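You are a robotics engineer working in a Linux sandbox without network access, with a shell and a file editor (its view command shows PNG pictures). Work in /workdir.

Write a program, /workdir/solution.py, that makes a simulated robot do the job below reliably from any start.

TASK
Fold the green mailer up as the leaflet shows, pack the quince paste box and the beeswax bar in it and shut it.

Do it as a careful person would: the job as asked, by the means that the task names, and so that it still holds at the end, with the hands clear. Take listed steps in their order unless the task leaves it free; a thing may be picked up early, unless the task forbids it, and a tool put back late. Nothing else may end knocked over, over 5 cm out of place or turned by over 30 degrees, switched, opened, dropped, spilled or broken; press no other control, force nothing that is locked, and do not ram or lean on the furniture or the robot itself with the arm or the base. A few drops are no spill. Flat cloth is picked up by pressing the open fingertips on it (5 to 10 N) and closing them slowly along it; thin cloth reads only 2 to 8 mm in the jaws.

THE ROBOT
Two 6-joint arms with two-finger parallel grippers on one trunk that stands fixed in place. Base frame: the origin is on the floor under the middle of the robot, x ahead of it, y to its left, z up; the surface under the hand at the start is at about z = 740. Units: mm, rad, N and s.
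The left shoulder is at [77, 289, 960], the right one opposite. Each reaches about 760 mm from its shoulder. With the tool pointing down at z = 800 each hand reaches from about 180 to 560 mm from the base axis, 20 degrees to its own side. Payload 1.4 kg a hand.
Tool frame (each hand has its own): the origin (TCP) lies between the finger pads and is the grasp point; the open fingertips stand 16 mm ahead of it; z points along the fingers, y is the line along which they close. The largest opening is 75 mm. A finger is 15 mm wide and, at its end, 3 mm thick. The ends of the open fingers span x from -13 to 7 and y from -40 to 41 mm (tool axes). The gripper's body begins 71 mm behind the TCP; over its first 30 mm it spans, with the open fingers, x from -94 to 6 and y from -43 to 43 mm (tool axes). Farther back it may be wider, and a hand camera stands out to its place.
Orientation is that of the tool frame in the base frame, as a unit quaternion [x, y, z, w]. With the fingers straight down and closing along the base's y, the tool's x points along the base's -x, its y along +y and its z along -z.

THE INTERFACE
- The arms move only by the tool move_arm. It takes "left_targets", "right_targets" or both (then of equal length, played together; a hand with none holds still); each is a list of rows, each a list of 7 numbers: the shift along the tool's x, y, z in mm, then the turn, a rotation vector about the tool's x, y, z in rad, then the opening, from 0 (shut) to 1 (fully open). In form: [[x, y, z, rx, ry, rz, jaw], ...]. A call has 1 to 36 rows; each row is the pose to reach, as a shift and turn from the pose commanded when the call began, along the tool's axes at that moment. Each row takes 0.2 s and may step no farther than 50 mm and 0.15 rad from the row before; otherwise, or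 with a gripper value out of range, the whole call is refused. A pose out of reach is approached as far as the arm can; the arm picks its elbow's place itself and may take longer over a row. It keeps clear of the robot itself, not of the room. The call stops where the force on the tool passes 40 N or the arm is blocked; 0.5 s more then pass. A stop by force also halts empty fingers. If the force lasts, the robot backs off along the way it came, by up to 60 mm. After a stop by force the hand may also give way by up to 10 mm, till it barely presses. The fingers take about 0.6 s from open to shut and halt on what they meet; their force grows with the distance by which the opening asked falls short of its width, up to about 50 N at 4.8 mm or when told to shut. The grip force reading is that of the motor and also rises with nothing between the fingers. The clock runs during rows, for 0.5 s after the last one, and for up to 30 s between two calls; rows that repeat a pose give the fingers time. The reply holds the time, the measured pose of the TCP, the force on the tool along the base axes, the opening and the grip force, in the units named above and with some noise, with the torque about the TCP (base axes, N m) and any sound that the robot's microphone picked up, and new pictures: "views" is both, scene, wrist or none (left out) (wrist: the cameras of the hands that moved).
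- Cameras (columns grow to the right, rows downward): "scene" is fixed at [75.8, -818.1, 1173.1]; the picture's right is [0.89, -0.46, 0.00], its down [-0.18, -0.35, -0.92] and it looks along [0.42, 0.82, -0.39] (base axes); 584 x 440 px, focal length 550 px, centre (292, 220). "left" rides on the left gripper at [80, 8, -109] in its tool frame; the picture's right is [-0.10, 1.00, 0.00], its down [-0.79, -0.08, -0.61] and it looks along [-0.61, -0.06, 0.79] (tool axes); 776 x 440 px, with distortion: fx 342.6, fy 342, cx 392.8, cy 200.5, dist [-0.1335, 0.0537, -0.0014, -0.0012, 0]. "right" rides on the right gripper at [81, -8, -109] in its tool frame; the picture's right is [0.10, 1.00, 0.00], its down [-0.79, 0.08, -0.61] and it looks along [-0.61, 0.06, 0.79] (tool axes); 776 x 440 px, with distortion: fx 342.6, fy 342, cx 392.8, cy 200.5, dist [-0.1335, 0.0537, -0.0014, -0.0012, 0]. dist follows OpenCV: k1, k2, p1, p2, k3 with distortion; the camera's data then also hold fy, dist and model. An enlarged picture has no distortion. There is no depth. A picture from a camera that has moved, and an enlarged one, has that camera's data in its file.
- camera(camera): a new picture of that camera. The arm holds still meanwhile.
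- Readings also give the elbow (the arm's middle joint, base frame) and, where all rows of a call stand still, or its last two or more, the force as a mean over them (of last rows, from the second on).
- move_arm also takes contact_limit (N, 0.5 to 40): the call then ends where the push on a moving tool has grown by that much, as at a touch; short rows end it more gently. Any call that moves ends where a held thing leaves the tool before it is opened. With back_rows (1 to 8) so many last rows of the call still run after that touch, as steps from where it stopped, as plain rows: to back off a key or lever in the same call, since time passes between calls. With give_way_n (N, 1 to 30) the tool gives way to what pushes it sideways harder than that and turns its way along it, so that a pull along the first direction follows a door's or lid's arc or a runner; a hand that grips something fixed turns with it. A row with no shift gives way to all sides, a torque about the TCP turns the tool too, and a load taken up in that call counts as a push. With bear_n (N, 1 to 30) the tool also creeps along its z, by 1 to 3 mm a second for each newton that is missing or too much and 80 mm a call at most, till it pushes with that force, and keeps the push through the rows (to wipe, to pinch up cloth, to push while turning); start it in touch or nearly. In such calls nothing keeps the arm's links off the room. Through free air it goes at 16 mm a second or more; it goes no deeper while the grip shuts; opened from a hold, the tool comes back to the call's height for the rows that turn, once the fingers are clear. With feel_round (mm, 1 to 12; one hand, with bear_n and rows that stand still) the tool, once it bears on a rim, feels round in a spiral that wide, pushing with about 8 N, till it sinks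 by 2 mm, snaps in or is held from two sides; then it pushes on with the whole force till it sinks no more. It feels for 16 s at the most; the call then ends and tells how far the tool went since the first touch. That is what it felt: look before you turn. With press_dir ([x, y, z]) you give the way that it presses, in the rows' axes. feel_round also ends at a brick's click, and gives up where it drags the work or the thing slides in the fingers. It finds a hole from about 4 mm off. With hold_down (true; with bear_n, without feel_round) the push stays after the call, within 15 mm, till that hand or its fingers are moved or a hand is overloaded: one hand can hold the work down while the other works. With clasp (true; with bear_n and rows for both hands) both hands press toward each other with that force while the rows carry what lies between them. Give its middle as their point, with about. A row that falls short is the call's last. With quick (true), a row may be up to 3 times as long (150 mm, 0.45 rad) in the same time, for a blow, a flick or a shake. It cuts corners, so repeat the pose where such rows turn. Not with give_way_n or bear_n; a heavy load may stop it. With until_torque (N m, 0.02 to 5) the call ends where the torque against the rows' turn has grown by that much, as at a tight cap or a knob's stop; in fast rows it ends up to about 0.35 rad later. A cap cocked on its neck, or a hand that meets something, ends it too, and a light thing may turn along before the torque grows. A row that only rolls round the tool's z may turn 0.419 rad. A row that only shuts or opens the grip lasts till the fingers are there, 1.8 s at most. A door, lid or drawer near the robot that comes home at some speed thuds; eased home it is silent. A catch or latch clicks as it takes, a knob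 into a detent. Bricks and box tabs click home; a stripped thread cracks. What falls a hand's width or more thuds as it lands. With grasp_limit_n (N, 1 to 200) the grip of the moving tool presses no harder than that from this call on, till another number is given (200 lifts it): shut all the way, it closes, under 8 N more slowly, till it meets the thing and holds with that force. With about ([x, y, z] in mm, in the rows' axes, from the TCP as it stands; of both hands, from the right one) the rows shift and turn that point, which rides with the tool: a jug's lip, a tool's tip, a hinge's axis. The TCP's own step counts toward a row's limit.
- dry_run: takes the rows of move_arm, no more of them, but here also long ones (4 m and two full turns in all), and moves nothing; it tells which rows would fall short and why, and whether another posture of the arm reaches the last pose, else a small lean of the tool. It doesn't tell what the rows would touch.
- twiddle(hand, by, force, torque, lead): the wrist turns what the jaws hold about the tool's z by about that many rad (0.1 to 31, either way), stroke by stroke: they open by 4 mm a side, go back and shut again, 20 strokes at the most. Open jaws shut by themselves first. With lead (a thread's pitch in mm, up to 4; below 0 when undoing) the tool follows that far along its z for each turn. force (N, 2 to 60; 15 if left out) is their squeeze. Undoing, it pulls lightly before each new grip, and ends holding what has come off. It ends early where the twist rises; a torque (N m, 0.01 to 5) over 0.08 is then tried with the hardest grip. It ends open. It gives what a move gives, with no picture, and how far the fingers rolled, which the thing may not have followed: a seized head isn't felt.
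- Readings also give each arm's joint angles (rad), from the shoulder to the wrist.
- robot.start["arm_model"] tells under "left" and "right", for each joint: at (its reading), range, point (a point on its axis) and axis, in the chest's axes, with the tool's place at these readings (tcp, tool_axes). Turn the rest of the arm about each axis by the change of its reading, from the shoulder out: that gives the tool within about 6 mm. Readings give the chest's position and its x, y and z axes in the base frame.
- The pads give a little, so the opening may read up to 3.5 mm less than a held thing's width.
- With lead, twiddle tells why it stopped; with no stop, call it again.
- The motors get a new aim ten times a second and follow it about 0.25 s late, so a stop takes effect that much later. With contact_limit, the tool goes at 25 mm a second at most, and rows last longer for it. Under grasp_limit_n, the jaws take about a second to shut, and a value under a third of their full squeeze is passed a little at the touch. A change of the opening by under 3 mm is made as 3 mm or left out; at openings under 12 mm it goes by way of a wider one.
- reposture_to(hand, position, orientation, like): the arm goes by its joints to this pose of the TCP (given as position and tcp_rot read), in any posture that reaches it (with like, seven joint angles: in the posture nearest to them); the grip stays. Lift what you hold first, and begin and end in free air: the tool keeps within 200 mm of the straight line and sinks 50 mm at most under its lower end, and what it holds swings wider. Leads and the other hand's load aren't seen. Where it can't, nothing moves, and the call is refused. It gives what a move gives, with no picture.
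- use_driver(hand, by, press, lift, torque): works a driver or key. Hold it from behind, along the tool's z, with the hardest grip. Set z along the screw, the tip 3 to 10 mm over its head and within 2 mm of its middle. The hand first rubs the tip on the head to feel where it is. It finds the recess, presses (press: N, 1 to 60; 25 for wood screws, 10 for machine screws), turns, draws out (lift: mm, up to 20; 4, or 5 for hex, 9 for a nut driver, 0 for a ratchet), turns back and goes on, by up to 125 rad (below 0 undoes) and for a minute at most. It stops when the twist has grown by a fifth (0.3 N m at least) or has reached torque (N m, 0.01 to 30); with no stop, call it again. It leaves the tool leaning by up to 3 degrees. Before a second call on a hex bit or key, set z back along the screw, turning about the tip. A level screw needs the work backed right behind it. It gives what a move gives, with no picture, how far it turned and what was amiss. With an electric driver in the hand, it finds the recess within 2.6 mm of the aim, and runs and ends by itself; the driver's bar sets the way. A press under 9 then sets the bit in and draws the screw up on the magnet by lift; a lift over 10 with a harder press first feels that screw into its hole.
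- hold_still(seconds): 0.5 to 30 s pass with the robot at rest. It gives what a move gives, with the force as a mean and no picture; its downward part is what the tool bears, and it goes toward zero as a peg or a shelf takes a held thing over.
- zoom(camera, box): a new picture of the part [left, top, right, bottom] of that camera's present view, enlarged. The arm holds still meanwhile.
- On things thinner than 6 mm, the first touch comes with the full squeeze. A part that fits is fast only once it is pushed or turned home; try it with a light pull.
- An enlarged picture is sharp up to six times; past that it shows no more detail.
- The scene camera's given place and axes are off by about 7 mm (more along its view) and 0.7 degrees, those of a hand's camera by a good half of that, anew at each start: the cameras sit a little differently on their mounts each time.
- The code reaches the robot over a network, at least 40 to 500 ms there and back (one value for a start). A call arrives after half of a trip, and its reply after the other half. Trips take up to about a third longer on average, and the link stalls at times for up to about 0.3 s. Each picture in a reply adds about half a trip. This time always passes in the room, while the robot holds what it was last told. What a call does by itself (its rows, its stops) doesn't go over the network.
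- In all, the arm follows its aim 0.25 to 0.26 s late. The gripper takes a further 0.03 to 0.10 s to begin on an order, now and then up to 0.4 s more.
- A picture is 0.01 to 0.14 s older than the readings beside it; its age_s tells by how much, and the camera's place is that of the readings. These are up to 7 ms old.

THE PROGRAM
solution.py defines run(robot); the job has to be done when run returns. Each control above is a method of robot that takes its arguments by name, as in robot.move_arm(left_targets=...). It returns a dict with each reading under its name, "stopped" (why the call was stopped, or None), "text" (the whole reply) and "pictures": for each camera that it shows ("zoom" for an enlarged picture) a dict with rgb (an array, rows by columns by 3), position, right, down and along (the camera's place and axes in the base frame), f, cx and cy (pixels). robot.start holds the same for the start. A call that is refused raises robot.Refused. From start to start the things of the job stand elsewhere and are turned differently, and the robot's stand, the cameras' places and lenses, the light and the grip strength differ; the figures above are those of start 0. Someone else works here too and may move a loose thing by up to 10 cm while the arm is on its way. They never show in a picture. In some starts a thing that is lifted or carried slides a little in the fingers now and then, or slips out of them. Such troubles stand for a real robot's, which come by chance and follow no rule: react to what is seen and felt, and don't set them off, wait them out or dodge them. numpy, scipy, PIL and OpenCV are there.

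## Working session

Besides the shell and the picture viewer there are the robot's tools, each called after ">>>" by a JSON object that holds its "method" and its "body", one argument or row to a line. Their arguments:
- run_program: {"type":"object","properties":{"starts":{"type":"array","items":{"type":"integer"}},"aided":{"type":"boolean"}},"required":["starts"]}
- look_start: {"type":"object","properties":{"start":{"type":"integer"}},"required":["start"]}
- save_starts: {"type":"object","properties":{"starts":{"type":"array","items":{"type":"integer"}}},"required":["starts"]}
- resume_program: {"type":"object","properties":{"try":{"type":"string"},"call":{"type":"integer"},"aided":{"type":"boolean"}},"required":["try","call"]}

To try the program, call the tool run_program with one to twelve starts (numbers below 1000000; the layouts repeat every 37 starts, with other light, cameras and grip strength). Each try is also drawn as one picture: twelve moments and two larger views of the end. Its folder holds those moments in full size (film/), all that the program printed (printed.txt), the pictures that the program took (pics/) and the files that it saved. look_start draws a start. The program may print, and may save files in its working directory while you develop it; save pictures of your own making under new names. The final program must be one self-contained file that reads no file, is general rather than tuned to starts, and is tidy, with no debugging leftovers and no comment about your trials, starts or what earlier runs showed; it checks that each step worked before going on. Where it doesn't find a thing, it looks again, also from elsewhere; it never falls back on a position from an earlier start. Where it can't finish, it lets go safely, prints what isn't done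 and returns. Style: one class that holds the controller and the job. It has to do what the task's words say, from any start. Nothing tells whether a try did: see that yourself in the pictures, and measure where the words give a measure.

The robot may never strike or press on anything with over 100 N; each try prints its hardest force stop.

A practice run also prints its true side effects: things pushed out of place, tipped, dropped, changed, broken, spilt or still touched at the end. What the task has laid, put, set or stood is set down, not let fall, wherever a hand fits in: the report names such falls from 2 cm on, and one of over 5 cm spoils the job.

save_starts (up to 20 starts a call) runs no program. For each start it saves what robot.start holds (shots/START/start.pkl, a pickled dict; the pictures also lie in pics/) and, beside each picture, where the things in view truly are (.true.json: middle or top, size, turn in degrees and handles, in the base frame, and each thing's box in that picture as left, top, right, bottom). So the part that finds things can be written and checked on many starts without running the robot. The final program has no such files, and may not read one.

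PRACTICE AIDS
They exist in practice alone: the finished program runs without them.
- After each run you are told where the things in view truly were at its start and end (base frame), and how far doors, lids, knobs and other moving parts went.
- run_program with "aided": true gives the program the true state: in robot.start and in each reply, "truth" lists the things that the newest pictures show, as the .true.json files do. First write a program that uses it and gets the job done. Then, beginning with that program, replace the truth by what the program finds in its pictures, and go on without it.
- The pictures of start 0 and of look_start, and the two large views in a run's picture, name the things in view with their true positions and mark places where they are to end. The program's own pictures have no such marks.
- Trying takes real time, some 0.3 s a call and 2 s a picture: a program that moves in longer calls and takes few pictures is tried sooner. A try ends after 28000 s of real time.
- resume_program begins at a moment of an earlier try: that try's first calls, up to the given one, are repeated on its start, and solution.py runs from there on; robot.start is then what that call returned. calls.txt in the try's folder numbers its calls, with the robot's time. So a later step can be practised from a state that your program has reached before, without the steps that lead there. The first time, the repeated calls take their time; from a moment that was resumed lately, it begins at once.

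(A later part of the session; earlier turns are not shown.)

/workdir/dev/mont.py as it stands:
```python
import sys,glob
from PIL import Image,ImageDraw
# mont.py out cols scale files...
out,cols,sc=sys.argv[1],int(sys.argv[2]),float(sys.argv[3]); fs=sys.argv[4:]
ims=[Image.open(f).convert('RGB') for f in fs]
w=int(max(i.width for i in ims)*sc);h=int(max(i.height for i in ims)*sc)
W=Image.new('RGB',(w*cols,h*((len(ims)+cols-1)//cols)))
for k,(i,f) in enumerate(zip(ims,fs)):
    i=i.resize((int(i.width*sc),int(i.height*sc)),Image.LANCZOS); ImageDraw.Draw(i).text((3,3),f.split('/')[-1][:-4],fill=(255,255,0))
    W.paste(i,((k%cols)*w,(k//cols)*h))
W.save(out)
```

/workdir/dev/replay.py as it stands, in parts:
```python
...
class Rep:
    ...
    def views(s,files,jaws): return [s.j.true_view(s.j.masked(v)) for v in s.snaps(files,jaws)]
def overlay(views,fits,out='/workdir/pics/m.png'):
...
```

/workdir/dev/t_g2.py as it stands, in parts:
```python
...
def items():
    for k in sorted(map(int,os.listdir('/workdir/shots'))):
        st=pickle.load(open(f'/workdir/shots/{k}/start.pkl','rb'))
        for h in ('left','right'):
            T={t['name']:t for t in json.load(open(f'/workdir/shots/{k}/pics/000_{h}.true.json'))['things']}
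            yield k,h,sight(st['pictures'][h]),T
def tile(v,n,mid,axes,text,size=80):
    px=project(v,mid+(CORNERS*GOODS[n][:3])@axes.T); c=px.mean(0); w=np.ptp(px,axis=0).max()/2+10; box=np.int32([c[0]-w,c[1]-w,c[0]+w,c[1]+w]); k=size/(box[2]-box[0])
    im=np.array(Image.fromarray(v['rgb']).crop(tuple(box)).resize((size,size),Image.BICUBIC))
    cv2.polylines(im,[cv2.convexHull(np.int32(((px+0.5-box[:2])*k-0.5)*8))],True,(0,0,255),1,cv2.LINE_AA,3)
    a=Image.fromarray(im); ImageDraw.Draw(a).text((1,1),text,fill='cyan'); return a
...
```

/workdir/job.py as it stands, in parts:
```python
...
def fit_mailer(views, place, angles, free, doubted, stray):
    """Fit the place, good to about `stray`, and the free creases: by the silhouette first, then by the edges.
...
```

>>> {"method": "run_program", "body": {
  "starts": [32,34],
  "aided": true
}}

```text
start 32: the program ran to its end; ended at 719 s after 485 calls; force stops 3, the hardest at 42 N; side effects: none; picture: runs/088_start32/film.png
truly, at the start (base frame, mm): green mailer middle [368.0, 160.0, 741.0], turned 132.0 degrees; quince paste box middle [429.0, 478.0, 749.0], turned 153.0 degrees; green mailer inside top [365.0, 157.0, 743.0], turned 132.0 degrees; beeswax bar middle [469.0, -291.0, 749.0], turned 172.0 degrees; green mailer right inner wall middle [232.0, 309.0, 741.0], turned to 0.0 degrees (shut 90.0, open 0.0); green mailer right wall top middle [255.0, 283.0, 741.0], turned to 0.0 degrees (shut 90.0, open 0.0); green mailer right front ear middle [353.0, 310.0, 741.0], turned to -0.0 degrees (shut 90.0, open 0.0); green mailer right outer wall middle [280.0, 256.0, 741.0], turned to -0.0 degrees (shut 90.0, open 0.0); green mailer right back ear middle [220.0, 188.0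, 741.0], turned to 0.0 degrees (shut 90.0, open 0.0); green mailer left lid wing middle [309.0, -45.0, 741.0], turned to 0.0 degrees (shut 90.0, open 0.0)
truly, at the end (base frame, mm): green mailer middle [432.0, 6.0, 741.0], turned -90.0 degrees; quince paste box middle [434.0, 465.0, 749.0], turned -180.0 degrees; green mailer inside top [436.0, 6.0, 743.0], turned -90.0 degrees; beeswax bar middle [441.0, -455.0, 749.0], turned -180.0 degrees; green mailer left wall top middle [432.0, 101.0, 806.0], turned to 92.7 degrees (shut 90.0, open 0.0); green mailer right wall top middle [432.0, -89.0, 806.0], turned to 93.0 degrees (shut 90.0, open 0.0); green mailer left lid wing middle [497.0, 117.0, 864.0], turned to -1.2 degrees (shut 90.0, open 0.0); green mailer right lid wing middle [497.0, -105.0, 864.0], turned to -1.4 degrees (shut 90.0, open 0.0); green mailer left outer wall middle [432.0, 105.0, 774.0], turned to 89.6 degrees (shut 90.0, open 0.0); green mailer right outer wall middle [432.0, -92.0, 774.0], turned to 89.6 degrees (shut 90.0, open 0.0); green mailer left inner wall middle [432.0, 98.0, 774.0], turned to 86.6 degrees (shut 90.0, open 0.0); green mailer right inner wall middle [432.0, -85.0, 774.0], turned to 86.3 degrees (shut 90.0, open 0.0); green mailer left back ear middle [465.0, 101.0, 773.0], turned to 89.5 degrees (shut 90.0, open 0.0); green mailer right back ear middle [465.0, -89.0, 773.0], turned to 89.5 degrees (shut 90.0, open 0.0); green mailer front wall middle [372.0, 6.0, 774.0], turned to 89.4 degrees (shut 90.0, open 0.0); green mailer lid middle [497.0, 6.0, 864.0], turned to -4.5 degrees (shut 90.0, open 0.0)
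truly, parts that move: green mailer right inner wall turns from 90 (shut) to 0 (open) degrees: 0 at the start, -0.1 to 105.8 on the way, 86.3 at the end; green mailer right wall top turns from 90 (shut) to 0 (open) degrees: 0 at the start, -0.2 to 98.9 on the way, 93 at the end; green mailer right front ear turns from 90 (shut) to 0 (open) degrees: -0 at the start, -29.7 to 156.5 on the way, 89.5 at the end; green mailer right outer wall turns from 90 (shut) to 0 (open) degrees: -0 at the start, -0 to 90.5 on the way, 89.6 at the end; green mailer right back ear turns from 90 (shut) to 0 (open) degrees: 0 at the start, -20.5 to 158.4 on the way, 89.5 at the end; green mailer left lid wing turns from 90 (shut) to 0 (open) degrees: 0 at the start, -1.5 to 0.5 on the way, -1.2 at the end; green mailer back wall turns from 90 (shut) to 0 (open) degrees: -0 at the start, -0 to 145 on the way, 89.3 at the end; green mailer lid turns from 90 (shut) to 0 (open) degrees: -0 at the start, -24.8 to 64 on the way, -4.5 at the end

start 34: the program ran to its end; ended at 741 s after 450 calls; force stops 1, the hardest at 40 N; side effects: none; picture: runs/088_start34/film.png
truly, at the start (base frame, mm): green mailer middle [511.0, -18.0, 741.0], turned 87.0 degrees; quince paste box middle [531.0, 368.0, 749.0], turned -18.0 degrees; green mailer inside top [507.0, -18.0, 743.0], turned 87.0 degrees; beeswax bar middle [452.0, -374.0, 749.0], turned -135.0 degrees; green mailer left inner wall middle [500.0, -220.0, 741.0], turned to 0.0 degrees (shut 90.0, open 0.0); green mailer left lid wing middle [323.0, -120.0, 741.0], turned to 0.0 degrees (shut 90.0, open 0.0); green mailer right inner wall middle [522.0, 183.0, 741.0], turned to 0.0 degrees (shut 90.0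, open 0.0); green mailer left back ear middle [414.0, -135.0, 741.0], turned to 0.0 degrees (shut 90.0, open 0.0)
truly, at the end (base frame, mm): green mailer middle [441.0, 17.0, 741.0], turned -87.0 degrees; quince paste box middle [487.0, 460.0, 749.0], turned 0.0 degrees; green mailer inside top [445.0, 17.0, 743.0], turned -87.0 degrees; beeswax bar middle [491.0, -456.0, 749.0], turned -179.0 degrees; green mailer left wall top middle [436.0, 112.0, 806.0], turned to 92.7 degrees (shut 90.0, open 0.0); green mailer left lid wing middle [500.0, 131.0, 864.0], turned to 0.9 degrees (shut 90.0, open 0.0); green mailer left front ear middle [403.0, 110.0, 773.0], turned to 89.5 degrees (shut 90.0, open 0.0); green mailer left outer wall middle [436.0, 115.0, 774.0], turned to 89.6 degrees (shut 90.0, open 0.0); green mailer left inner wall middle [436.0, 108.0, 774.0], turned to 86.6 degrees (shut 90.0, open 0.0); green mailer left back ear middle [469.0, 113.0, 773.0], turned to 89.5 degrees (shut 90.0, open 0.0); green mailer right wall top middle [445.0, -78.0, 806.0], turned to 93.4 degrees (shut 90.0, open 0.0); green mailer right lid wing middle [512.0, -91.0, 864.0], turned to -1.4 degrees (shut 90.0, open 0.0); green mailer right outer wall middle [445.0, -82.0, 774.0], turned to 89.6 degrees (shut 90.0, open 0.0); green mailer right inner wall middle [445.0, -74.0, 774.0], turned to 86.0 degrees (shut 90.0, open 0.0); green mailer right back ear middle [478.0, -77.0, 773.0], turned to 89.5 degrees (shut 90.0, open 0.0); green mailer front wall middle [381.0, 14.0, 774.0], turned to 89.3 degrees (shut 90.0, open 0.0)
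truly, parts that move: green mailer left inner wall turns from 90 (shut) to 0 (open) degrees: 0 at the start, -0.1 to 105.4 on the way, 86.6 at the end; green mailer left lid wing turns from 90 (shut) to 0 (open) degrees: 0 at the start, -1.5 to 1.1 on the way, 0.9 at the end; green mailer right inner wall turns from 90 (shut) to 0 (open) degrees: 0 at the start, -0.1 to 106.5 on the way, 86 at the end; green mailer left back ear turns from 90 (shut) to 0 (open) degrees: 0 at the start, -20.7 to 153.5 on the way, 89.5 at the end; green mailer right lid wing turns from 90 (shut) to 0 (open) degrees: 0 at the start, -2 to 0.2 on the way, -1.4 at the end; green mailer right back ear turns from 90 (shut) to 0 (open) degrees: -0 at the start, -20.7 to 155 on the way, 89.5 at the end; green mailer lid turns from 90 (shut) to 0 (open) degrees: -0 at the start, -27.6 to 66 on the way, -4.4 at the end; green mailer tuck flap turns from 90 (shut) to 0 (open) degrees: -0 at the start, -1.2 to 8.7 on the way, -0.8 at the end
```

```bash
cd /workdir && for r in 088_start32 088_start34; do echo "#### $r"; sed -n '/==== fold_sides/,$p' runs/$r/log.txt | grep -v '^    at' | sed 's/, /,/g; s/ [0-9][0-9]:[0-9][0-9]:[0-9][0-9]$//; s/ tilt [0-9.]*//' | cut -c1-165 | grep -v 'roll_side l\|roll_side r' | head -75; done
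```

```text
#### 088_start32
==== fold_sides  call 255 t 383.3
==== fold_side -1 call 255 t 383.3
==== steady -1 26 call 255 t 383.3
  look16 l+r [0.81] [418,-2,-92] err [-2,2,1] front=76(76) back=72(73) lid=-3(-3) | Lw=-2 lid=-3 Lfe=87
  lean r [51,-16,2] lag [0,3,-6] F [6,-7,25] open 0.0
==== stand_up -1 -1 left right call 264 t 395.2
  pinch_ear l [-96,-36,41] lag [-1,-3,-1] F [2,2,2] open 3.6
  stand_up l [-97,-26,32] lag [0,7,-2] F [3,1,11] open 3.6
==== stand_up -1 1 left right call 271 t 408.3
  pinch_ear l [-96,38,42] lag [-1,0,0] F [0,-2,0] open 4.3
  stand_up l [-95,25,31] lag [-2,-8,-2] F [-2,-6,9] open 4.3
  look17 l [0.81] [421,1,-93] err [0,3,0] front=89(89) back=86(84) lid=-7(-4) | back=84 front=89
==== raise_side -1 left right call 280 t 422.2
  pry l [-198,-16,6] lag [34,2,0] F [-13,3,8] open 61.1
  look18 l [0.91] [421,1,-92] err [0,2,1] front=89(89) back=83(84) lid=-3(-4) Lo=1(1) Li=-0(-0) | 
  scoop l [-227,-14,0] lag [17,0,0] F [-19,3,12] open 0.0
  raise_side l [-85,-13,64] lag [0,1,-1] F [-1,-2,2] open 0.0
  #301 on ridge off [-1,2,1] 
  leave_ridge l [-84,-11,58] lag [-1,-1,-1] F [-1,0,6] open 0.0
  #304 raise_side off [-1,2,1] 
  look19 l+r [0.87] [423,0,-92] err [0,1,1] front=89(89) back=82(83) lid=-2(-4) Lo=-1(0) Li=2(0) | 
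==== steady -1 26 call 309 t 464.3
  look20 l+r [0.85] [421,-1,-93] err [-1,1,0] front=89(89) back=83(83) lid=-3(-4) | 
  lean r [54,-16,2] lag [-2,3,-6] F [6,-7,25] open 0.0
==== stand_up -1 -1 left right call 318 t 477.9
  pinch_ear l [-95,-36,43] lag [-2,-2,0] F [1,-4,0] open 3.6
  stand_up l [-96,-33,38] lag [-1,15,-2] F [1,-5,10] open 3.6
==== stand_up -1 1 left right call 325 t 490.6
  pinch_ear l [-101,38,41] lag [4,0,1] F [2,2,2] open 2.6
  stand_up l [-99,26,32] lag [2,-8,-2] F [-1,-7,11] open 3.6
  look21 l [0.83] [424,3,-91] err [0,3,0] front=89(89) back=86(84) lid=-8(-4) | Lfe=89
==== raise_side -1 left right call 334 t 504.8
  pry l [-196,-14,7] lag [32,0,0] F [-13,-1,8] open 60.7
  look22 l [0.86] [425,3,-91] err [0,2,0] front=89(89) back=83(84) lid=-4(-4) Lo=9(8) Li=19(7) | Lo=8 Lr=12 Li=7
  scoop l [-211,-14,0] lag [1,-1,0] F [0,-1,2] open 0.0
  raise_side l [-84,-13,82] lag [-2,-1,-2] F [-1,-1,8] open 0.0
  #355 raise_side off [-1,1,0] Lbe=90 Lo=90 Lr=34 Li=17
==== crease_rim -1 left right call 355 t 537.1
  lean l [-81,-14,67] lag [-5,1,-7] F [-4,0,19] open 0.0
  #366 pushed off [0,2,0] Lr=96 Li=50 Lfe=90
  crease_rim r [54,-13,4] lag [0,-1,-1] F [3,-3,8] open 0.0
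  lean r [55,-13,3] lag [-1,0,-4] F [3,-7,19] open 0.0
  #372 on ridge off [0,2,0] Lr=91 Li=27
  leave_ridge l [-82,-14,69] lag [-4,0,-2] F [0,3,7] open 0.0
  look23 l [0.79] [424,-1,-91] err [-1,-3,0] front=89(89) back=82(84) lid=-4(-4) Lo=51(52) Li=25(27) | Lbe=86 Lo=52 Lr=56
  #377 creased off [-1,-3,0] 
==== roll_side -1 left right call 377 t 565.0
  #387 traced off [-1,-3,0] Lbe=90 Lo=90 Lr=92 Li=68
  !! 390 582.5 ['heard: click,click']
  #397 on ridge off [-2,-2,1] back=88 Lr=94 Li=86
  leave_ridge l [-81,-10,67] lag [-4,0,-2] F [-4,0,7] open 0.0
  look24 l+r [0.86] [428,3,-91] err [1,3,1] front=88(89) back=87(88) lid=-3(-4) Lo=90(90) | 
==== fold_side 1 call 404 t 603.5
==== steady 1 26 call 404 t 603.5
  look25 r+l [0.87] [427,2,-91] err [1,1,1] front=89(89) back=87(88) lid=-2(-4) | 
  lean l [-52,-15,2] lag [1,2,-6] F [-6,-6,27] open 0.0
==== raise_side 1 right left call 413 t 617.0
  pry r [197,-15,7] lag [-33,1,0] F [13,3,9] open 61.1
  look26 r [0.88] [429,1,-91] err [1,-1,0] front=89(89) back=86(88) lid=-1(-4) Ro=2(0) Ri=19(18) | Ri=18 Rr=3
  scoop r [214,-15,2] lag [-4,1,0] F [3,0,1] open 0.0
  raise_side r [85,-12,81] lag [2,1,-2] F [1,0,9] open 0.0
  #434 raise_side off [1,0,0] Ri=44 Rr=27 Rfe=90 Ro=90 Rbe=90
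==== crease_rim 1 right left call 434 t 648.8
  lean r [83,-13,69] lag [5,2,-7] F [-1,0,18] open 0.0
  #445 pushed off [1,0,0] Rr=99
  crease_rim l [-55,-14,5] lag [1,0,-1] F [-3,-3,7] open 0.0
  lean l [-55,-14,4] lag [1,1,-4] F [-4,-5,18] open 0.0
  #451 on ridge off [0,0,0] Ri=23 Rr=88
  leave_ridge r [83,-13,71] lag [4,2,-2] F [0,2,8] open 0.0
  look27 r [0.83] [429,2,-91] err [0,2,0] front=88(89) back=88(88) lid=-3(-4) Ro=52(52) Ri=25(24) | Rr=57 Rfe=88 Ro=52
  #456 creased off [0,2,0] 
==== roll_side 1 right left call 456 t 676.6
  #466 traced off [0,2,0] Ri=60 Rr=98 Ro=89
  !! 469 694.6 ['heard: click,click']
  #476 on ridge off [-1,2,0] Ri=86 Rr=94 Rfe=90
#### 088_start34
==== fold_sides  call 250 t 421.2
==== fold_side -1 call 250 t 421.2
==== steady -1 26 call 250 t 421.2
  look17 l+r [0.79] [430,12,-87] err [0,2,0] front=77(77) back=72(73) lid=-4(-4) | lid=-4 front=77
  lean r [51,-15,2] lag [0,2,-6] F [5,-7,25] open 0.0
==== stand_up -1 -1 left right call 259 t 434.5
  pinch_ear l [-94,-36,41] lag [-1,-2,0] F [0,-2,1] open 3.8
  stand_up l [-95,-26,32] lag [0,8,-2] F [2,0,12] open 3.9
==== stand_up -1 1 left right call 266 t 448.5
  pinch_ear l [-99,38,41] lag [1,-1,-1] F [2,-3,0] open 2.9
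  stand_up l [-97,26,32] lag [-1,-9,-2] F [0,-5,11] open 3.8
  look18 l [0.83] [433,16,-86] err [2,3,0] front=91(91) back=89(85) lid=-9(-4) | back=85 front=91
==== raise_side -1 left right call 275 t 463.9
  pry l [-197,-14,6] lag [33,0,0] F [-12,3,8] open 60.6
  look19 l [0.87] [436,15,-87] err [1,3,0] front=91(91) back=84(84) lid=-3(-4) Lo=0(0) Li=16(15) | Li=15 back=84
  scoop l [-215,-13,-1] lag [5,0,0] F [-8,2,4] open 0.0
  raise_side l [-84,-12,80] lag [-4,-1,-2] F [0,-1,7] open 0.0
  #296 raise_side off [1,3,0] Li=40 Lbe=90 Lo=90 Lr=19 Lfe=90
==== crease_rim -1 left right call 296 t 500.0
  lean l [-80,-14,64] lag [-7,0,-7] F [0,-1,19] open 0.0
  #307 pushed off [2,3,0] Li=50 back=85 Lr=95
  crease_rim r [56,-13,4] lag [-2,-1,-1] F [1,-2,6] open 0.0
  lean r [56,-13,3] lag [-3,0,-4] F [5,-6,19] open 0.0
  #313 on ridge off [1,3,0] Li=25 Lr=89
  leave_ridge l [-82,-14,66] lag [-5,-1,-2] F [2,2,8] open 0.0
  look20 l [0.73] [437,10,-88] err [1,-3,-1] front=89(90) back=84(85) lid=-3(-3) Lo=51(51) Li=24(25) | Lbe=87 Lo=51 Lr=55 Lfe=87
  #318 creased off [1,-3,-1] 
==== roll_side -1 left right call 318 t 531.7
  #328 traced off [1,-3,-1] Li=61 Lbe=90 Lo=90 Lr=97 Lfe=90 front=90
  #338 on ridge off [0,-3,-1] Li=68 Lbe=111 Lo=60 Lr=49 Lfe=102
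  leave_ridge l [-81,-10,66] lag [-4,0,-2] F [2,2,8] open 0.0
  look21 l [0.74] [437,16,-88] err [1,2,-1] front=88(90) back=92(85) lid=-13(-3) | Li=49 Lbe=87 Lo=52 Lr=55 Lfe=87
==== roll_side -1 left right call 342 t 569.3
  #352 traced off [1,2,-1] Li=78 Lbe=89 Lo=89 Lr=85 Lfe=90
  !! 359 596.8 ['heard: click,click']
  #362 on ridge off [-1,2,0] Li=86 back=88 Lo=90 Lr=94
  leave_ridge l [-80,-11,65] lag [-5,1,-2] F [-4,1,7] open 0.0
  look22 l+r [0.88] [439,14,-88] err [1,0,0] front=87(88) back=90(88) lid=-5(-3) Lo=91(90) | 
==== fold_side 1 call 369 t 610.9
==== steady 1 26 call 369 t 610.9
  look23 r+l [0.85] [437,13,-88] err [0,0,0] front=88(88) back=89(88) lid=-4(-3) | 
  lean l [-53,-14,0] lag [1,1,-6] F [-5,-7,26] open 0.0
==== raise_side 1 right left call 378 t 626.1
  pry r [199,-15,6] lag [-35,1,0] F [13,1,6] open 60.5
  look24 r [0.81] [438,11,-88] err [0,-3,0] front=89(89) back=88(88) lid=-2(-3) Ro=1(0) Ri=25(19) | Ri=19 Rr=3
  scoop r [212,-13,0] lag [-2,-1,0] F [6,2,1] open 0.0
  raise_side r [85,-12,72] lag [2,0,-2] F [1,-1,6] open 0.0
  #399 raise_side off [-1,-2,0] Ri=93 Rbe=88 Ro=73 Rr=19
==== crease_rim 1 right left call 399 t 661.6
  lean r [83,-13,71] lag [5,2,-7] F [5,-1,22] open 0.0
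  #410 pushed off [-1,-3,0] Ri=35 Ro=68 Rr=77
  crease_rim l [-56,-13,3] lag [2,-1,-1] F [-1,0,4] open 0.0
  lean l [-57,-13,1] lag [4,0,-4] F [-5,-6,18] open 0.0
  #416 on ridge off [-1,-3,0] Ri=30 Rr=81
  leave_ridge r [83,-13,68] lag [5,1,-2] F [1,2,8] open 0.0
  look25 r [0.79] [440,12,-88] err [0,-1,0] front=87(89) back=97(88) lid=-15(-3) Ro=41(40) Ri=25(51) | Ri=51 Ro=40 Rr=47
  #421 creased off [0,-1,0] 
==== roll_side 1 right left call 421 t 693.4
  #431 traced off [-1,-1,0] Ri=87 Rbe=89 Ro=89 Rr=77 Rfe=89
  !! 438 722.3 ['heard: click,click']
  #441 on ridge off [-3,-1,-1] Ro=90 Rr=94
  leave_ridge r [81,-10,67] lag [4,0,-2] F [6,0,8] open 0.0
  look26 l+r [0.9] [445,14,-88] err [2,0,0] front=87(89) back=90(89) lid=-6(-4) Ro=90(90) | 
The mailer is folded,packed and shut.
  #450 end off [2,0,0] 
```

```bash
cd /workdir && P=runs/087_start32/pics; Q=runs/087_start34/pics; python3 dev/mont.py pics/m.png 3 0.62 $P/290_left.png $P/315_left.png $P/323_left.png $P/356_left.png $P/380_left.png $P/474_left.png $Q/404_right.png $Q/418_right.png $Q/452_right.png $Q/475_right.png $Q/568_right.png $Q/591_right.png
```

```text
(no output)
```

View /workdir/pics/m.png

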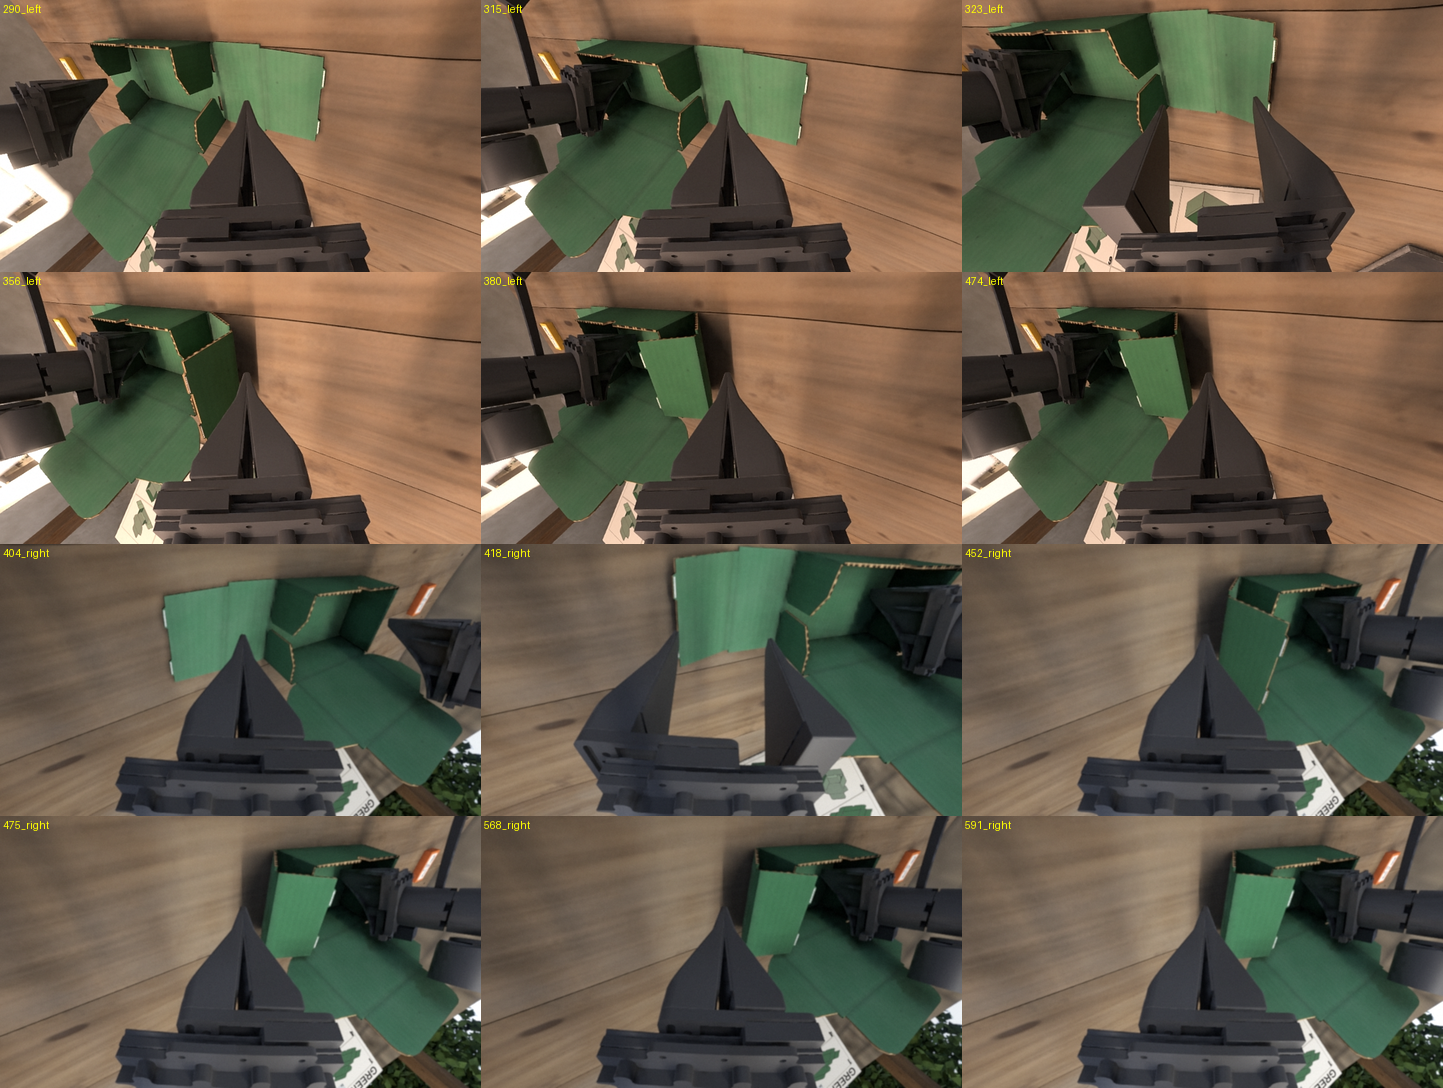

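>>> {"method": "save_starts", "body": {
  "starts": [32,34]
}}

```text
shots/32: start.pkl, pics/000_scene.true.json, pics/000_right.true.json, pics/000_left.true.json
shots/34: start.pkl, pics/000_scene.true.json, pics/000_right.true.json, pics/000_left.true.json
```

```bash
cd /workdir && sed -n '/==== raise_side 1/,/==== roll_side 1/p' runs/088_start34/log.txt | sed 's/, /,/g' | cut -c1-150; sed -n '/==== raise_side -1/,/==== crease_rim -1/p' runs/088_start34/log.txt | sed 's/, /,/g' | cut -c1-150 | grep ' at '; cat > dev/t_raise.py <<'E'
import sys,glob,re
for f in sorted(sum((glob.glob(f'/workdir/runs/{p}/log.txt') for p in sys.argv[1:]),[])):
    a={}; out=[]; stage=None
    for l in open(f):
        if l.startswith('  #') or '|' in l:
            for k,v in re.findall(r'(\w+)=(-?\d+)',l.split('|')[-1]): a[k]=int(v)
        if l.startswith('==== raise_side'): S='LR'[l.split()[2]=='1']; stage='pry'
        g=lambda: '/'.join(str(a.get(S+k,0)) for k in 'ori')
        if stage=='pry' and 'look' in l: out.append(f' | {S} pry {g()}'); stage='up'
        if l.startswith('  #') and ' raise_side' in l: out.append('up '+g())
        if l.startswith('==== roll_side'): out.append('>'+g())
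    print(f.split('/')[-2].replace('start',''),*out)
E
python3 dev/t_raise.py '073_*' '074_*' '075_*' '08[1-4]_*' '088_*'
```

```text
==== raise_side 1 right left call 378 t 626.1 07:14:40
  pry r [199,-15,6] lag [-35,1,0] F [13,1,6] open 60.5
  look24 r [0.81] [438,11,-88] err [0,-3,0] front=89(89) back=88(88) lid=-2(-3) Ro=1(0) Ri=25(19) | Ri=19 Rr=3
  scoop r [212,-13,0] lag [-2,-1,0] F [6,2,1] open 0.0
    at [186,-13,64] err [2,0,2] lag [-2,0,1] F [3,4,-2] holder [-54,-14,0] [-6,-6,26]
    at [158,-14,87] err [-1,0,0] lag [-1,0,1] F [3,5,-2] holder [-54,-13,0] [-6,-5,28]
    at [124,-15,104] err [-1,-1,1] lag [0,1,0] F [2,5,0] holder [-54,-13,0] [-6,-4,26]
    at [102,-11,102] err [0,0,2] lag [0,1,-3] F [2,0,2] holder [-54,-13,0] [-5,-6,26]
    at [88,-11,98] err [-2,1,5] lag [2,0,-8] F [1,0,5] holder [-54,-13,0] [-5,-5,27]
    at [86,-11,84] err [0,0,0] lag [2,0,-9] F [0,1,4] holder [-54,-13,0] [-6,-4,27]
    at [85,-12,75] err [0,0,-1] lag [3,0,-9] F [0,-2,6] holder [-54,-13,0] [-5,-6,26]
  raise_side r [85,-12,72] lag [2,0,-2] F [1,-1,6] open 0.0
  #399 raise_side off [-1,-2,0] tilt 0 Ri=93 Rbe=88 Ro=73 Rr=19
==== crease_rim 1 right left call 399 t 661.6 07:15:41
  lean r [83,-13,71] lag [5,2,-7] F [5,-1,22] open 0.0
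    at [44,-8,80] err [-2,0,1] lag [1,0,-3] F [-1,0,2]
    at [46,-8,53] err [0,0,-1] lag [2,0,-2] F [-1,1,2]
    at [53,-9,39] err [-1,-1,0] lag [2,1,-2] F [-2,-2,1]
    at [57,-6,28] err [-6,2,-3] lag [8,0,1] F [-6,-2,4]
  #410 pushed off [-1,-3,0] tilt 1 Ri=35 Ro=68 Rr=77
  crease_rim l [-56,-13,3] lag [2,-1,-1] F [-1,0,4] open 0.0
  lean l [-57,-13,1] lag [4,0,-4] F [-5,-6,18] open 0.0
  #416 on ridge off [-1,-3,0] tilt 0 Ri=30 Rr=81
  leave_ridge r [83,-13,68] lag [5,1,-2] F [1,2,8] open 0.0
  look25 r [0.79] [440,12,-88] err [0,-1,0] front=87(89) back=97(88) lid=-15(-3) Ro=41(40) Ri=25(51) | Ri=51 Ro=40 Rr=47
  #421 creased off [0,-1,0] tilt 0 
==== roll_side 1 right left call 421 t 693.4 07:16:34
    at [-186,-13,63] err [-2,1,2] lag [3,-1,1] F [-2,3,-2] holder [51,-17,2] [3,-4,26]
    at [-157,-13,89] err [1,0,2] lag [2,-1,0] F [-3,2,-1] holder [51,-17,2] [4,-3,25]
    at [-124,-15,102] err [1,-2,0] lag [1,0,0] F [-1,4,-1] holder [51,-17,2] [4,-4,25]
    at [-102,-10,102] err [0,2,2] lag [1,-1,-2] F [-1,1,3] holder [51,-17,2] [4,-4,26]
    at [-87,-11,96] err [3,1,3] lag [-2,-2,-5] F [-1,1,4] holder [51,-17,2] [4,-5,24]
    at [-85,-12,88] err [0,0,4] lag [-2,-2,-9] F [0,0,7] holder [51,-17,2] [4,-4,25]
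    at [-84,-12,81] err [1,-1,5] lag [-4,-1,-15] F [1,0,9] holder [51,-17,2] [5,-4,25]
073_0  | L pry 0/0/6 up 90/21/24 >52/58/24  | R pry 0/0/7 up 90/23/30 >52/58/26
073_1  | L pry 0/0/7 up 90/22/30 >52/57/23  | R pry 0/0/16 up 90/14/41 >52/58/22
073_10  | L pry 0/0/12 up 90/37/36 >52/58/25 >52/57/48  | R pry 8/4/4 up 90/37/14 >52/58/25
073_11  | L pry 0/0/0 up 0/0/2  | L pry 0/0/19 up 90/23/44 >50/54/27  | R pry 0/0/18 up 90/21/44 >52/57/25
073_13  | L pry 0/0/13 up 90/31/38 >52/58/24  | R pry 0/0/18 up 90/21/46 >52/58/24
073_5  | L pry 0/0/15 up 90/30/42 >51/57/24  | R pry 0/0/19 up 89/34/49 >52/57/24 >52/54/52
073_6  | L pry 0/0/15 up 90/28/41 >52/58/23  | R pry 2/3/18 up 90/26/44 >49/58/23
073_8  | L pry 0/2/17 up 90/26/41 >50/57/24  | R pry 0/6/15 up 90/30/37 >52/58/22
074_12  | L pry 0/0/15 up 90/26/42 >52/58/22  | R pry 2/2/17 up 90/15/36 >52/58/24
074_14  | L pry 0/0/12 up 90/19/35 >51/58/27  | R pry 0/0/13 up 90/29/38 >52/58/22
074_15  | L pry 7/7/2 up 90/32/12 >52/58/26  | R pry 0/0/21 up 81/16/88 >50/54/40
074_16
074_17  | L pry 0/0/12 up 90/36/36 >51/58/22 >46/58/46  | R pry 6/5/6 up 90/34/18 >52/58/25
074_18  | L pry 0/0/6 up 90/22/30 >52/58/26  | R pry 0/0/13 up 90/42/39 >49/58/23
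074_19  | L pry 0/0/13 up 90/22/37 >48/57/23  | R pry 3/7/7 up 90/46/20 >52/58/24
074_2  | L pry 0/0/6 up 90/25/30 >52/58/30  | R pry 0/0/13 up 88/64/32 >48/58/24
074_3  | L pry 0/0/12 up 90/28/39 >52/58/24  | R pry 0/0/16 up 90/28/45 >52/58/22
074_42  | L pry 0/0/6 up 90/18/30 >52/58/26 >52/58/46  | R pry 0/0/16 up 90/26/44 >52/58/22
074_7  | L pry 0/0/13 up 90/31/38 >52/58/24  | R pry 25/15/15 up 85/-15/-57 >5/5/27 >10/-21/9 >10/-21/9 >12/-21/9 >12/-21/9
074_9  | L pry 0/0/0 up 90/24/18 >52/58/26  | R pry 8/5/14 up 90/23/33 >52/58/24
075_16  | L pry 0/0/14 up 90/21/39 >51/56/26  | R pry 2/3/17 up 90/27/42 >52/57/22
075_17  | L pry 0/0/13 up 90/31/38 >52/58/23  | R pry 0/0/12 up 90/20/38 >52/58/23
075_37  | L pry 0/0/15 up 90/26/41 >52/57/25  | R pry 4/4/10 up 90/28/27 >52/58/24
075_38  | L pry 0/0/12 up 90/29/36 >52/58/22  | R pry 9/2/2 up 90/35/12 >52/58/23
075_41  | L pry 0/0/6 up 90/22/25 >52/55/26  | R pry 0/2/19 up 90/20/43 >52/57/23
075_43  | L pry 0/0/8 up 90/14/23 >52/58/29  | R pry 0/0/16 up 90/25/43 >50/57/23
075_45  | L pry 0/0/7 up 90/16/23 >52/57/29  | R pry 0/3/18 up 90/20/41 >52/58/24
075_47  | L pry 0/0/8 up 90/26/33 >52/58/28  | R pry 0/7/13 up 90/37/33 >52/58/23
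075_48  | L pry 0/0/7 up 90/34/28 >52/58/24 >52/58/56  | R pry 8/3/3 up 90/36/13 >52/58/22
075_50  | L pry 0/0/8 up 90/15/30 >52/58/27  | R pry 0/2/19 up 90/21/46 >52/58/23
075_53  | L pry 0/0/7 up 90/13/19 >52/58/30  | R pry 0/0/15 up 90/28/41 >52/58/23
075_7  | L pry 0/0/7 up 90/39/23 >52/58/26  | R pry 0/0/17 up 90/26/46 >52/58/24
081_30  | L pry 0/0/7 up 90/5/14 >50/2/12 up 89/39/55  | L pry 54/49/15 >54/49/15  | R pry 3/7/8 up 90/39/22 >52/58/24
082_30  | L pry 0/0/14 up 90/28/41 >49/57/24 >51/58/47
083_30 up 90/27/27
084_11 up 0/0/0
088_32  | L pry 0/0/0 up 0/0/0  | L pry 8/12/7 up 90/34/17 >52/56/27  | R pry 0/3/18 up 90/27/44 >52/57/23
088_34  | L pry 0/0/15 up 90/19/40 >51/55/25 >52/55/49  | R pry 0/3/19 up 73/19/93 >40/47/51
```

```bash
cd /workdir && cat > /tmp/r.py <<'E'
import sys; sys.path.insert(0,'/workdir/dev')
from replay import *
run,start,s=sys.argv[1],int(sys.argv[2]),int(sys.argv[3])
r=Rep(run,start)
an={'front':88,'back':85,'lid':-4,'tuck':0,**{(k,t):88 for k in('front ear','back ear') for t in (1,-1)}}
if s>0: an.update({('outer',-1):90,('rim',-1):93,('inner',-1):86})
pl=np.array([float(x) for x in sys.argv[4].split(',')])
ims=[]
for spec in sys.argv[5:]:
    n,jaw,o,ri,i=map(int,spec.split(','))
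    v=r.views([n],jaw)
    free=['front','back','lid',('outer',s),('rim',s),('inner',s)]
    f=fit_mailer(v,pl,{**an,('outer',s):o,('rim',s):ri,('inner',s):i},free,[('outer',s),('inner',s)],14)
    print(n,round(f[0],2),f[1],{k if isinstance(k,str) else k[0]:round(x) for k,x in f[2].items()}); pl=f[1]
    overlay(v,[(f[1],{**an,**f[2]})],f'/tmp/o{n}.png'); ims.append(f'/tmp/o{n}.png')
import os; os.system('python3 dev/mont.py pics/m.png 2 0.9 '+' '.join(ims))
E
python3 /tmp/r.py 087_start34 34 1 437,10,-88 418,60,0,0,15 452,0,40,30,50 475,0,52,34,73 568,0,52,34,73;  python3 /tmp/r.py 087_start32 32 -1 425,2,-92 315,0,0,0,0 323,60,5,5,5 356,0,40,30,50 380,0,52,34,73; sed -n '285,345p' runs/087_start32/calls.txt | awk '{printf "%s:%s%s ", $1, $2, ($4=="move_arm"?"":"("$4")")}'
```

```text
calib (np.float64(0.8145161290322581), np.float64(0.7357142857142858))
418 0.66 [449.7   6.7 -94. ] {'front': 88, 'back': 87, 'lid': 1, 'outer': 1, 'rim': 3, 'inner': 20}
452 0.65 [451.    7.3 -94.6] {'front': 87, 'back': 93, 'lid': -8, 'outer': 43, 'rim': 31, 'inner': 50}
475 0.62 [453.1  10.8 -94.2] {'front': 87, 'back': 91, 'lid': -9, 'outer': 46, 'rim': 34, 'inner': 73}
568 0.61 [455.6  10.8 -93.4] {'front': 88, 'back': 92, 'lid': -8, 'outer': 47, 'rim': 35, 'inner': 74}
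calib (np.float64(0.4435483870967742), np.float64(0.8235294117647058))
315 0.74 [421.6  -2.3 -91.1] {'front': 89, 'back': 84, 'lid': -4, 'outer': -1, 'rim': 2, 'inner': 1}
323 0.8 [422.4  -2.7 -90.9] {'front': 89, 'back': 83, 'lid': -2, 'outer': 0, 'rim': 10, 'inner': 11}
356 0.67 [421.  -10.1 -91.9] {'front': 89, 'back': 83, 'lid': -2, 'outer': 31, 'rim': 23, 'inner': 45}
380 0.65 [423.5 -10.7 -92.1] {'front': 88, 'back': 79, 'lid': 3, 'outer': 52, 'rim': 34, 'inner': 73}
285:450.0 286:451.6 287:454.9 288:456.3 289:457.4 290:458.4 291:459.5 292:460.5 293:461.6 294:462.5 295:463.4 296:464.8 297:466.1 298:467.3 299:468.5 300:470.0 301:471.6 302:472.7 303:473.7 304:474.6 305:475.4 306:479.1(hold_still) 307:480.9 308:482.6 309:483.8 310:485.1 311:486.3 312:488.6 313:490.6 314:492.3 315:492.4(camera) 316:494.8 317:496.1 318:497.1 319:498.2 320:499.2 321:500.1 322:501.6 323:503.2 324:504.4 325:506.5 326:508.4 327:509.6 328:511.7 329:513.1 330:515.8 331:517.4 332:519.1 333:520.7 334:523.0 335:524.9 336:526.3 337:526.4(camera) 338:529.1 339:530.4 340:531.4 341:532.5 342:533.5 343:534.3 344:535.5 345:537.0 
```

View /workdir/pics/m.png

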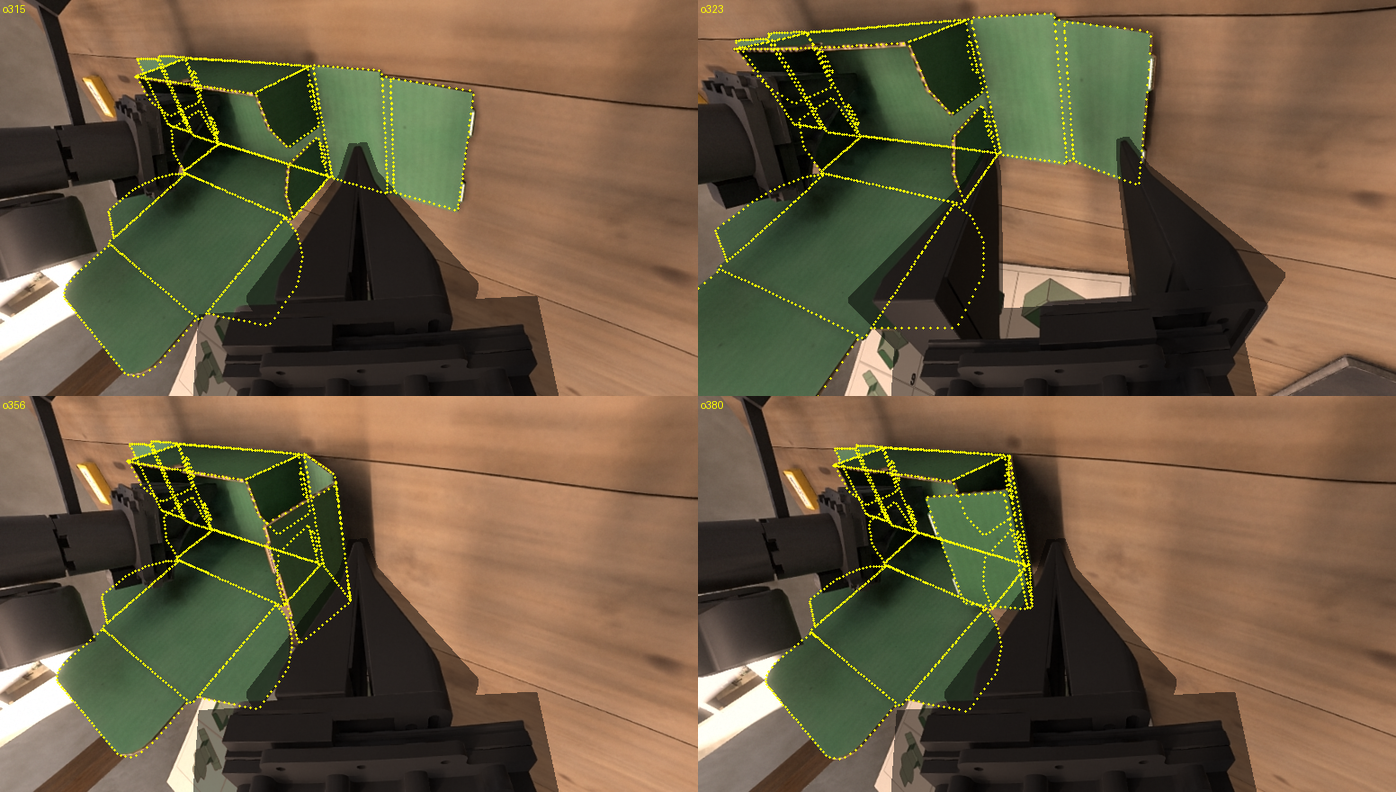

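```bash
cd /workdir && cat > dev/t_chain.py <<'E'
import numpy as np
from numpy import radians as R
def sim(path,limit=20,n=160,seed=0,start=None,press=22,mu=0.55,err=2.5,verbose=False):
    g=np.random.default_rng(seed)
    S=np.array([0.30,0.17,0.16])*1000*g.uniform(0.68,1.32,(n,3))/90**.27
    env=lambda t: S*np.where(t>15,np.maximum(t,15)**.27,15**.27*t/15)
    # pry: edge force, moments in the ratio of the levers
    if start is None:
        F=np.linspace(0.5,4,200)[:,None,None]*np.array([110,66,60.])
        th=np.where(F>S*15**.27,(F/S)**(1/.27),F/(S*15**.27)*15); k=(th.sum(2)>75).argmax(0); mx=np.maximum(th[k,np.arange(n)],15)
    else: mx=np.maximum(np.tile(start,(n,1))/.58,15)
    restf=lambda m: np.where(m>60,.58*m,np.interp(m,(15,28,49,60),(0,9,23,35)))
    th=restf(mx); pry=th.copy()
    L=np.array([65.1,6.9,62]); off=g.normal(0,err,(n,2))
    tip=np.tile(path[0],(n,1))+off; aim=tip.copy(); slip=np.zeros(n); last=None; out=[]
    K=np.array([.45,.8])
    legs=[('go',np.array(p,float)) for p in path[1:]]+[('bear',5),('bear',press)]
    for kind,p in legs:
        a0=aim.copy()
        if kind=='go':
            lag=1.1*(aim-tip); lag*=np.minimum(1,limit/np.maximum(np.linalg.norm(lag,axis=1),1))[:,None]; a1=p+off+lag
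        N=2500
        for i in range(N):
            if kind=='go': aim=a0+(a1-a0)*min(1,i/N*1.3)
            else: aim[:,1]+=0.004*(-(p)-K[1]*(aim-tip)[:,1])
            c=R(np.cumsum(th,1)); d=np.stack([np.cos(c),np.sin(c)],-1); J=np.concatenate([np.zeros((n,1,2)),np.cumsum(d*L[:,None],1)],1)+(98.2,1.5)
            t=np.clip(((tip[:,None]-J[:,:3])*d).sum(2),0,L); q=J[:,:3]+d*t[...,None]; dist=np.linalg.norm(tip[:,None]-q,axis=2); j=dist.argmin(1); I=np.arange(n)
            nrm=(tip-q[I,j])/dist[I,j][:,None]; pen=np.maximum(0,4-dist[I,j]); fn=10*pen
            s=np.r_[0,65.1,72][j]+t[I,j]; tg=np.stack([-nrm[:,1],nrm[:,0]],1)
            slip=np.clip(slip+(s-last if last is not None else 0),-mu*fn/8,mu*fn/8); last=s
            F=-nrm*fn[:,None]+tg*(8*slip)[:,None]
            r=q[I,j][:,None]-J[:,:3]; T=(r[...,0]*F[:,None,1]-r[...,1]*F[:,None,0])*(np.arange(3)<=j[:,None])
            # underside of the flat finger against the ridge, at the end
            Fu=np.zeros((n,2))
            if kind=='bear':
                top=J[:,2]; pu=10*np.maximum(0,top[:,1]+4-tip[:,1])*(top[:,0]>tip[:,0]); Fu[:,1]=-pu; ru=top[:,None]-J[:,:2]; T[:,:2]+=ru[...,0]*Fu[:,None,1]*np.array([0.3,1])
            mx=np.maximum(mx,th); rest=restf(mx); M=env(mx)*(th-rest)/(mx-rest)
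            th=th+np.clip((T-M)*np.array([2.5e-4,8e-4,8e-4]),-.08,.08); th[:,0]=np.clip(th[:,0],0,90); th[:,1]=np.minimum(th[:,1],98)
            tip=tip+0.02*(K*(aim-tip)-F-Fu)
        out.append((th.copy(),tip-off,F.copy()))
        if verbose: print(kind,p,'outer',np.percentile(th[:,0],(0,5,50)).round(),'rim',np.percentile(th[:,1],(5,50,95)).round(),'inner',np.percentile(th[:,2],(5,50,95)).round(),'tip',np.percentile(tip-off,(5,50,95),axis=0).round().T.tolist(),'Fu',np.percentile(-F[:,0],(50,95)).round(1))
    return pry,out
arc=lambda r,A:[(98+r*np.cos(R(a)),1+r*np.sin(R(a))) for a in A]
if __name__=='__main__':
    old=[(212,-8),(212,42)]+arc(105,(35,55,75))+[(102,100),(90,93),(85,84),(85,76)]
    pry,out=sim(old,verbose=True); print('pry',np.percentile(pry,(5,50,95),axis=0).round().T)
    print('bad',(out[-2][0][:,0]<85).mean())
E
time python3 dev/t_chain.py
```

```text
go [212.  42.] outer [4. 5. 8.] rim [ 0. 11. 29.] inner [ 0.  9. 31.] tip [[212.0, 212.0, 212.0], [41.0, 41.0, 42.0]] Fu [0.1 0.2]
go [184.01096465  61.22552582] outer [ 7.  8. 13.] rim [ 5. 22. 46.] inner [ 4. 17. 49.] tip [[186.0, 188.0, 190.0], [61.0, 62.0, 62.0]] Fu [2.1 2.7]
go [158.22552582  87.01096465] outer [ 1.  1. 28.] rim [ 9. 26. 58.] inner [ 8. 23. 56.] tip [[153.0, 158.0, 160.0], [86.0, 87.0, 88.0]] Fu [2.2 3. ]
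go [125.17599974 102.42221176] outer [ 0.  0. 23.] rim [ 2. 20. 46.] inner [ 2. 19. 41.] tip [[119.0, 125.0, 126.0], [102.0, 103.0, 104.0]] Fu [-0.  3.]
go [102. 100.] outer [ 0.  0. 16.] rim [ 2. 23. 49.] inner [ 2. 20. 44.] tip [[100.0, 102.0, 102.0], [100.0, 100.0, 103.0]] Fu [-0.   2.9]
go [90. 93.] outer [ 0.  0. 16.] rim [ 2. 26. 57.] inner [ 2. 21. 53.] tip [[89.0, 90.0, 90.0], [93.0, 93.0, 94.0]] Fu [-0.  3.]
go [85. 84.] outer [ 0.  0. 16.] rim [ 2. 34. 69.] inner [ 1. 23. 64.] tip [[83.0, 85.0, 85.0], [84.0, 84.0, 86.0]] Fu [-0.   2.9]
go [85. 76.] outer [ 0.  0. 16.] rim [ 2. 36. 81.] inner [ 1. 26. 74.] tip [[83.0, 85.0, 85.0], [76.0, 76.0, 76.0]] Fu [-0.   2.7]
bear 5 outer [ 0.  0. 16.] rim [ 2. 36. 93.] inner [ 1. 27. 88.] tip [[82.0, 85.0, 85.0], [35.0, 35.0, 80.0]] Fu [-0.   2.2]
bear 22 outer [0. 0. 0.] rim [-16.   4.  84.] inner [ 0. 22. 55.] tip [[78.0, 85.0, 85.0], [-1.0, 5.0, 62.0]] Fu [-0.   1.4]
pry [[ 0.  2. 21.]
 [ 0.  6. 22.]
 [ 0.  6. 23.]]
bad 0.96875
real	0m15.491s
user	0m15.541s
sys	0m0.044s
```

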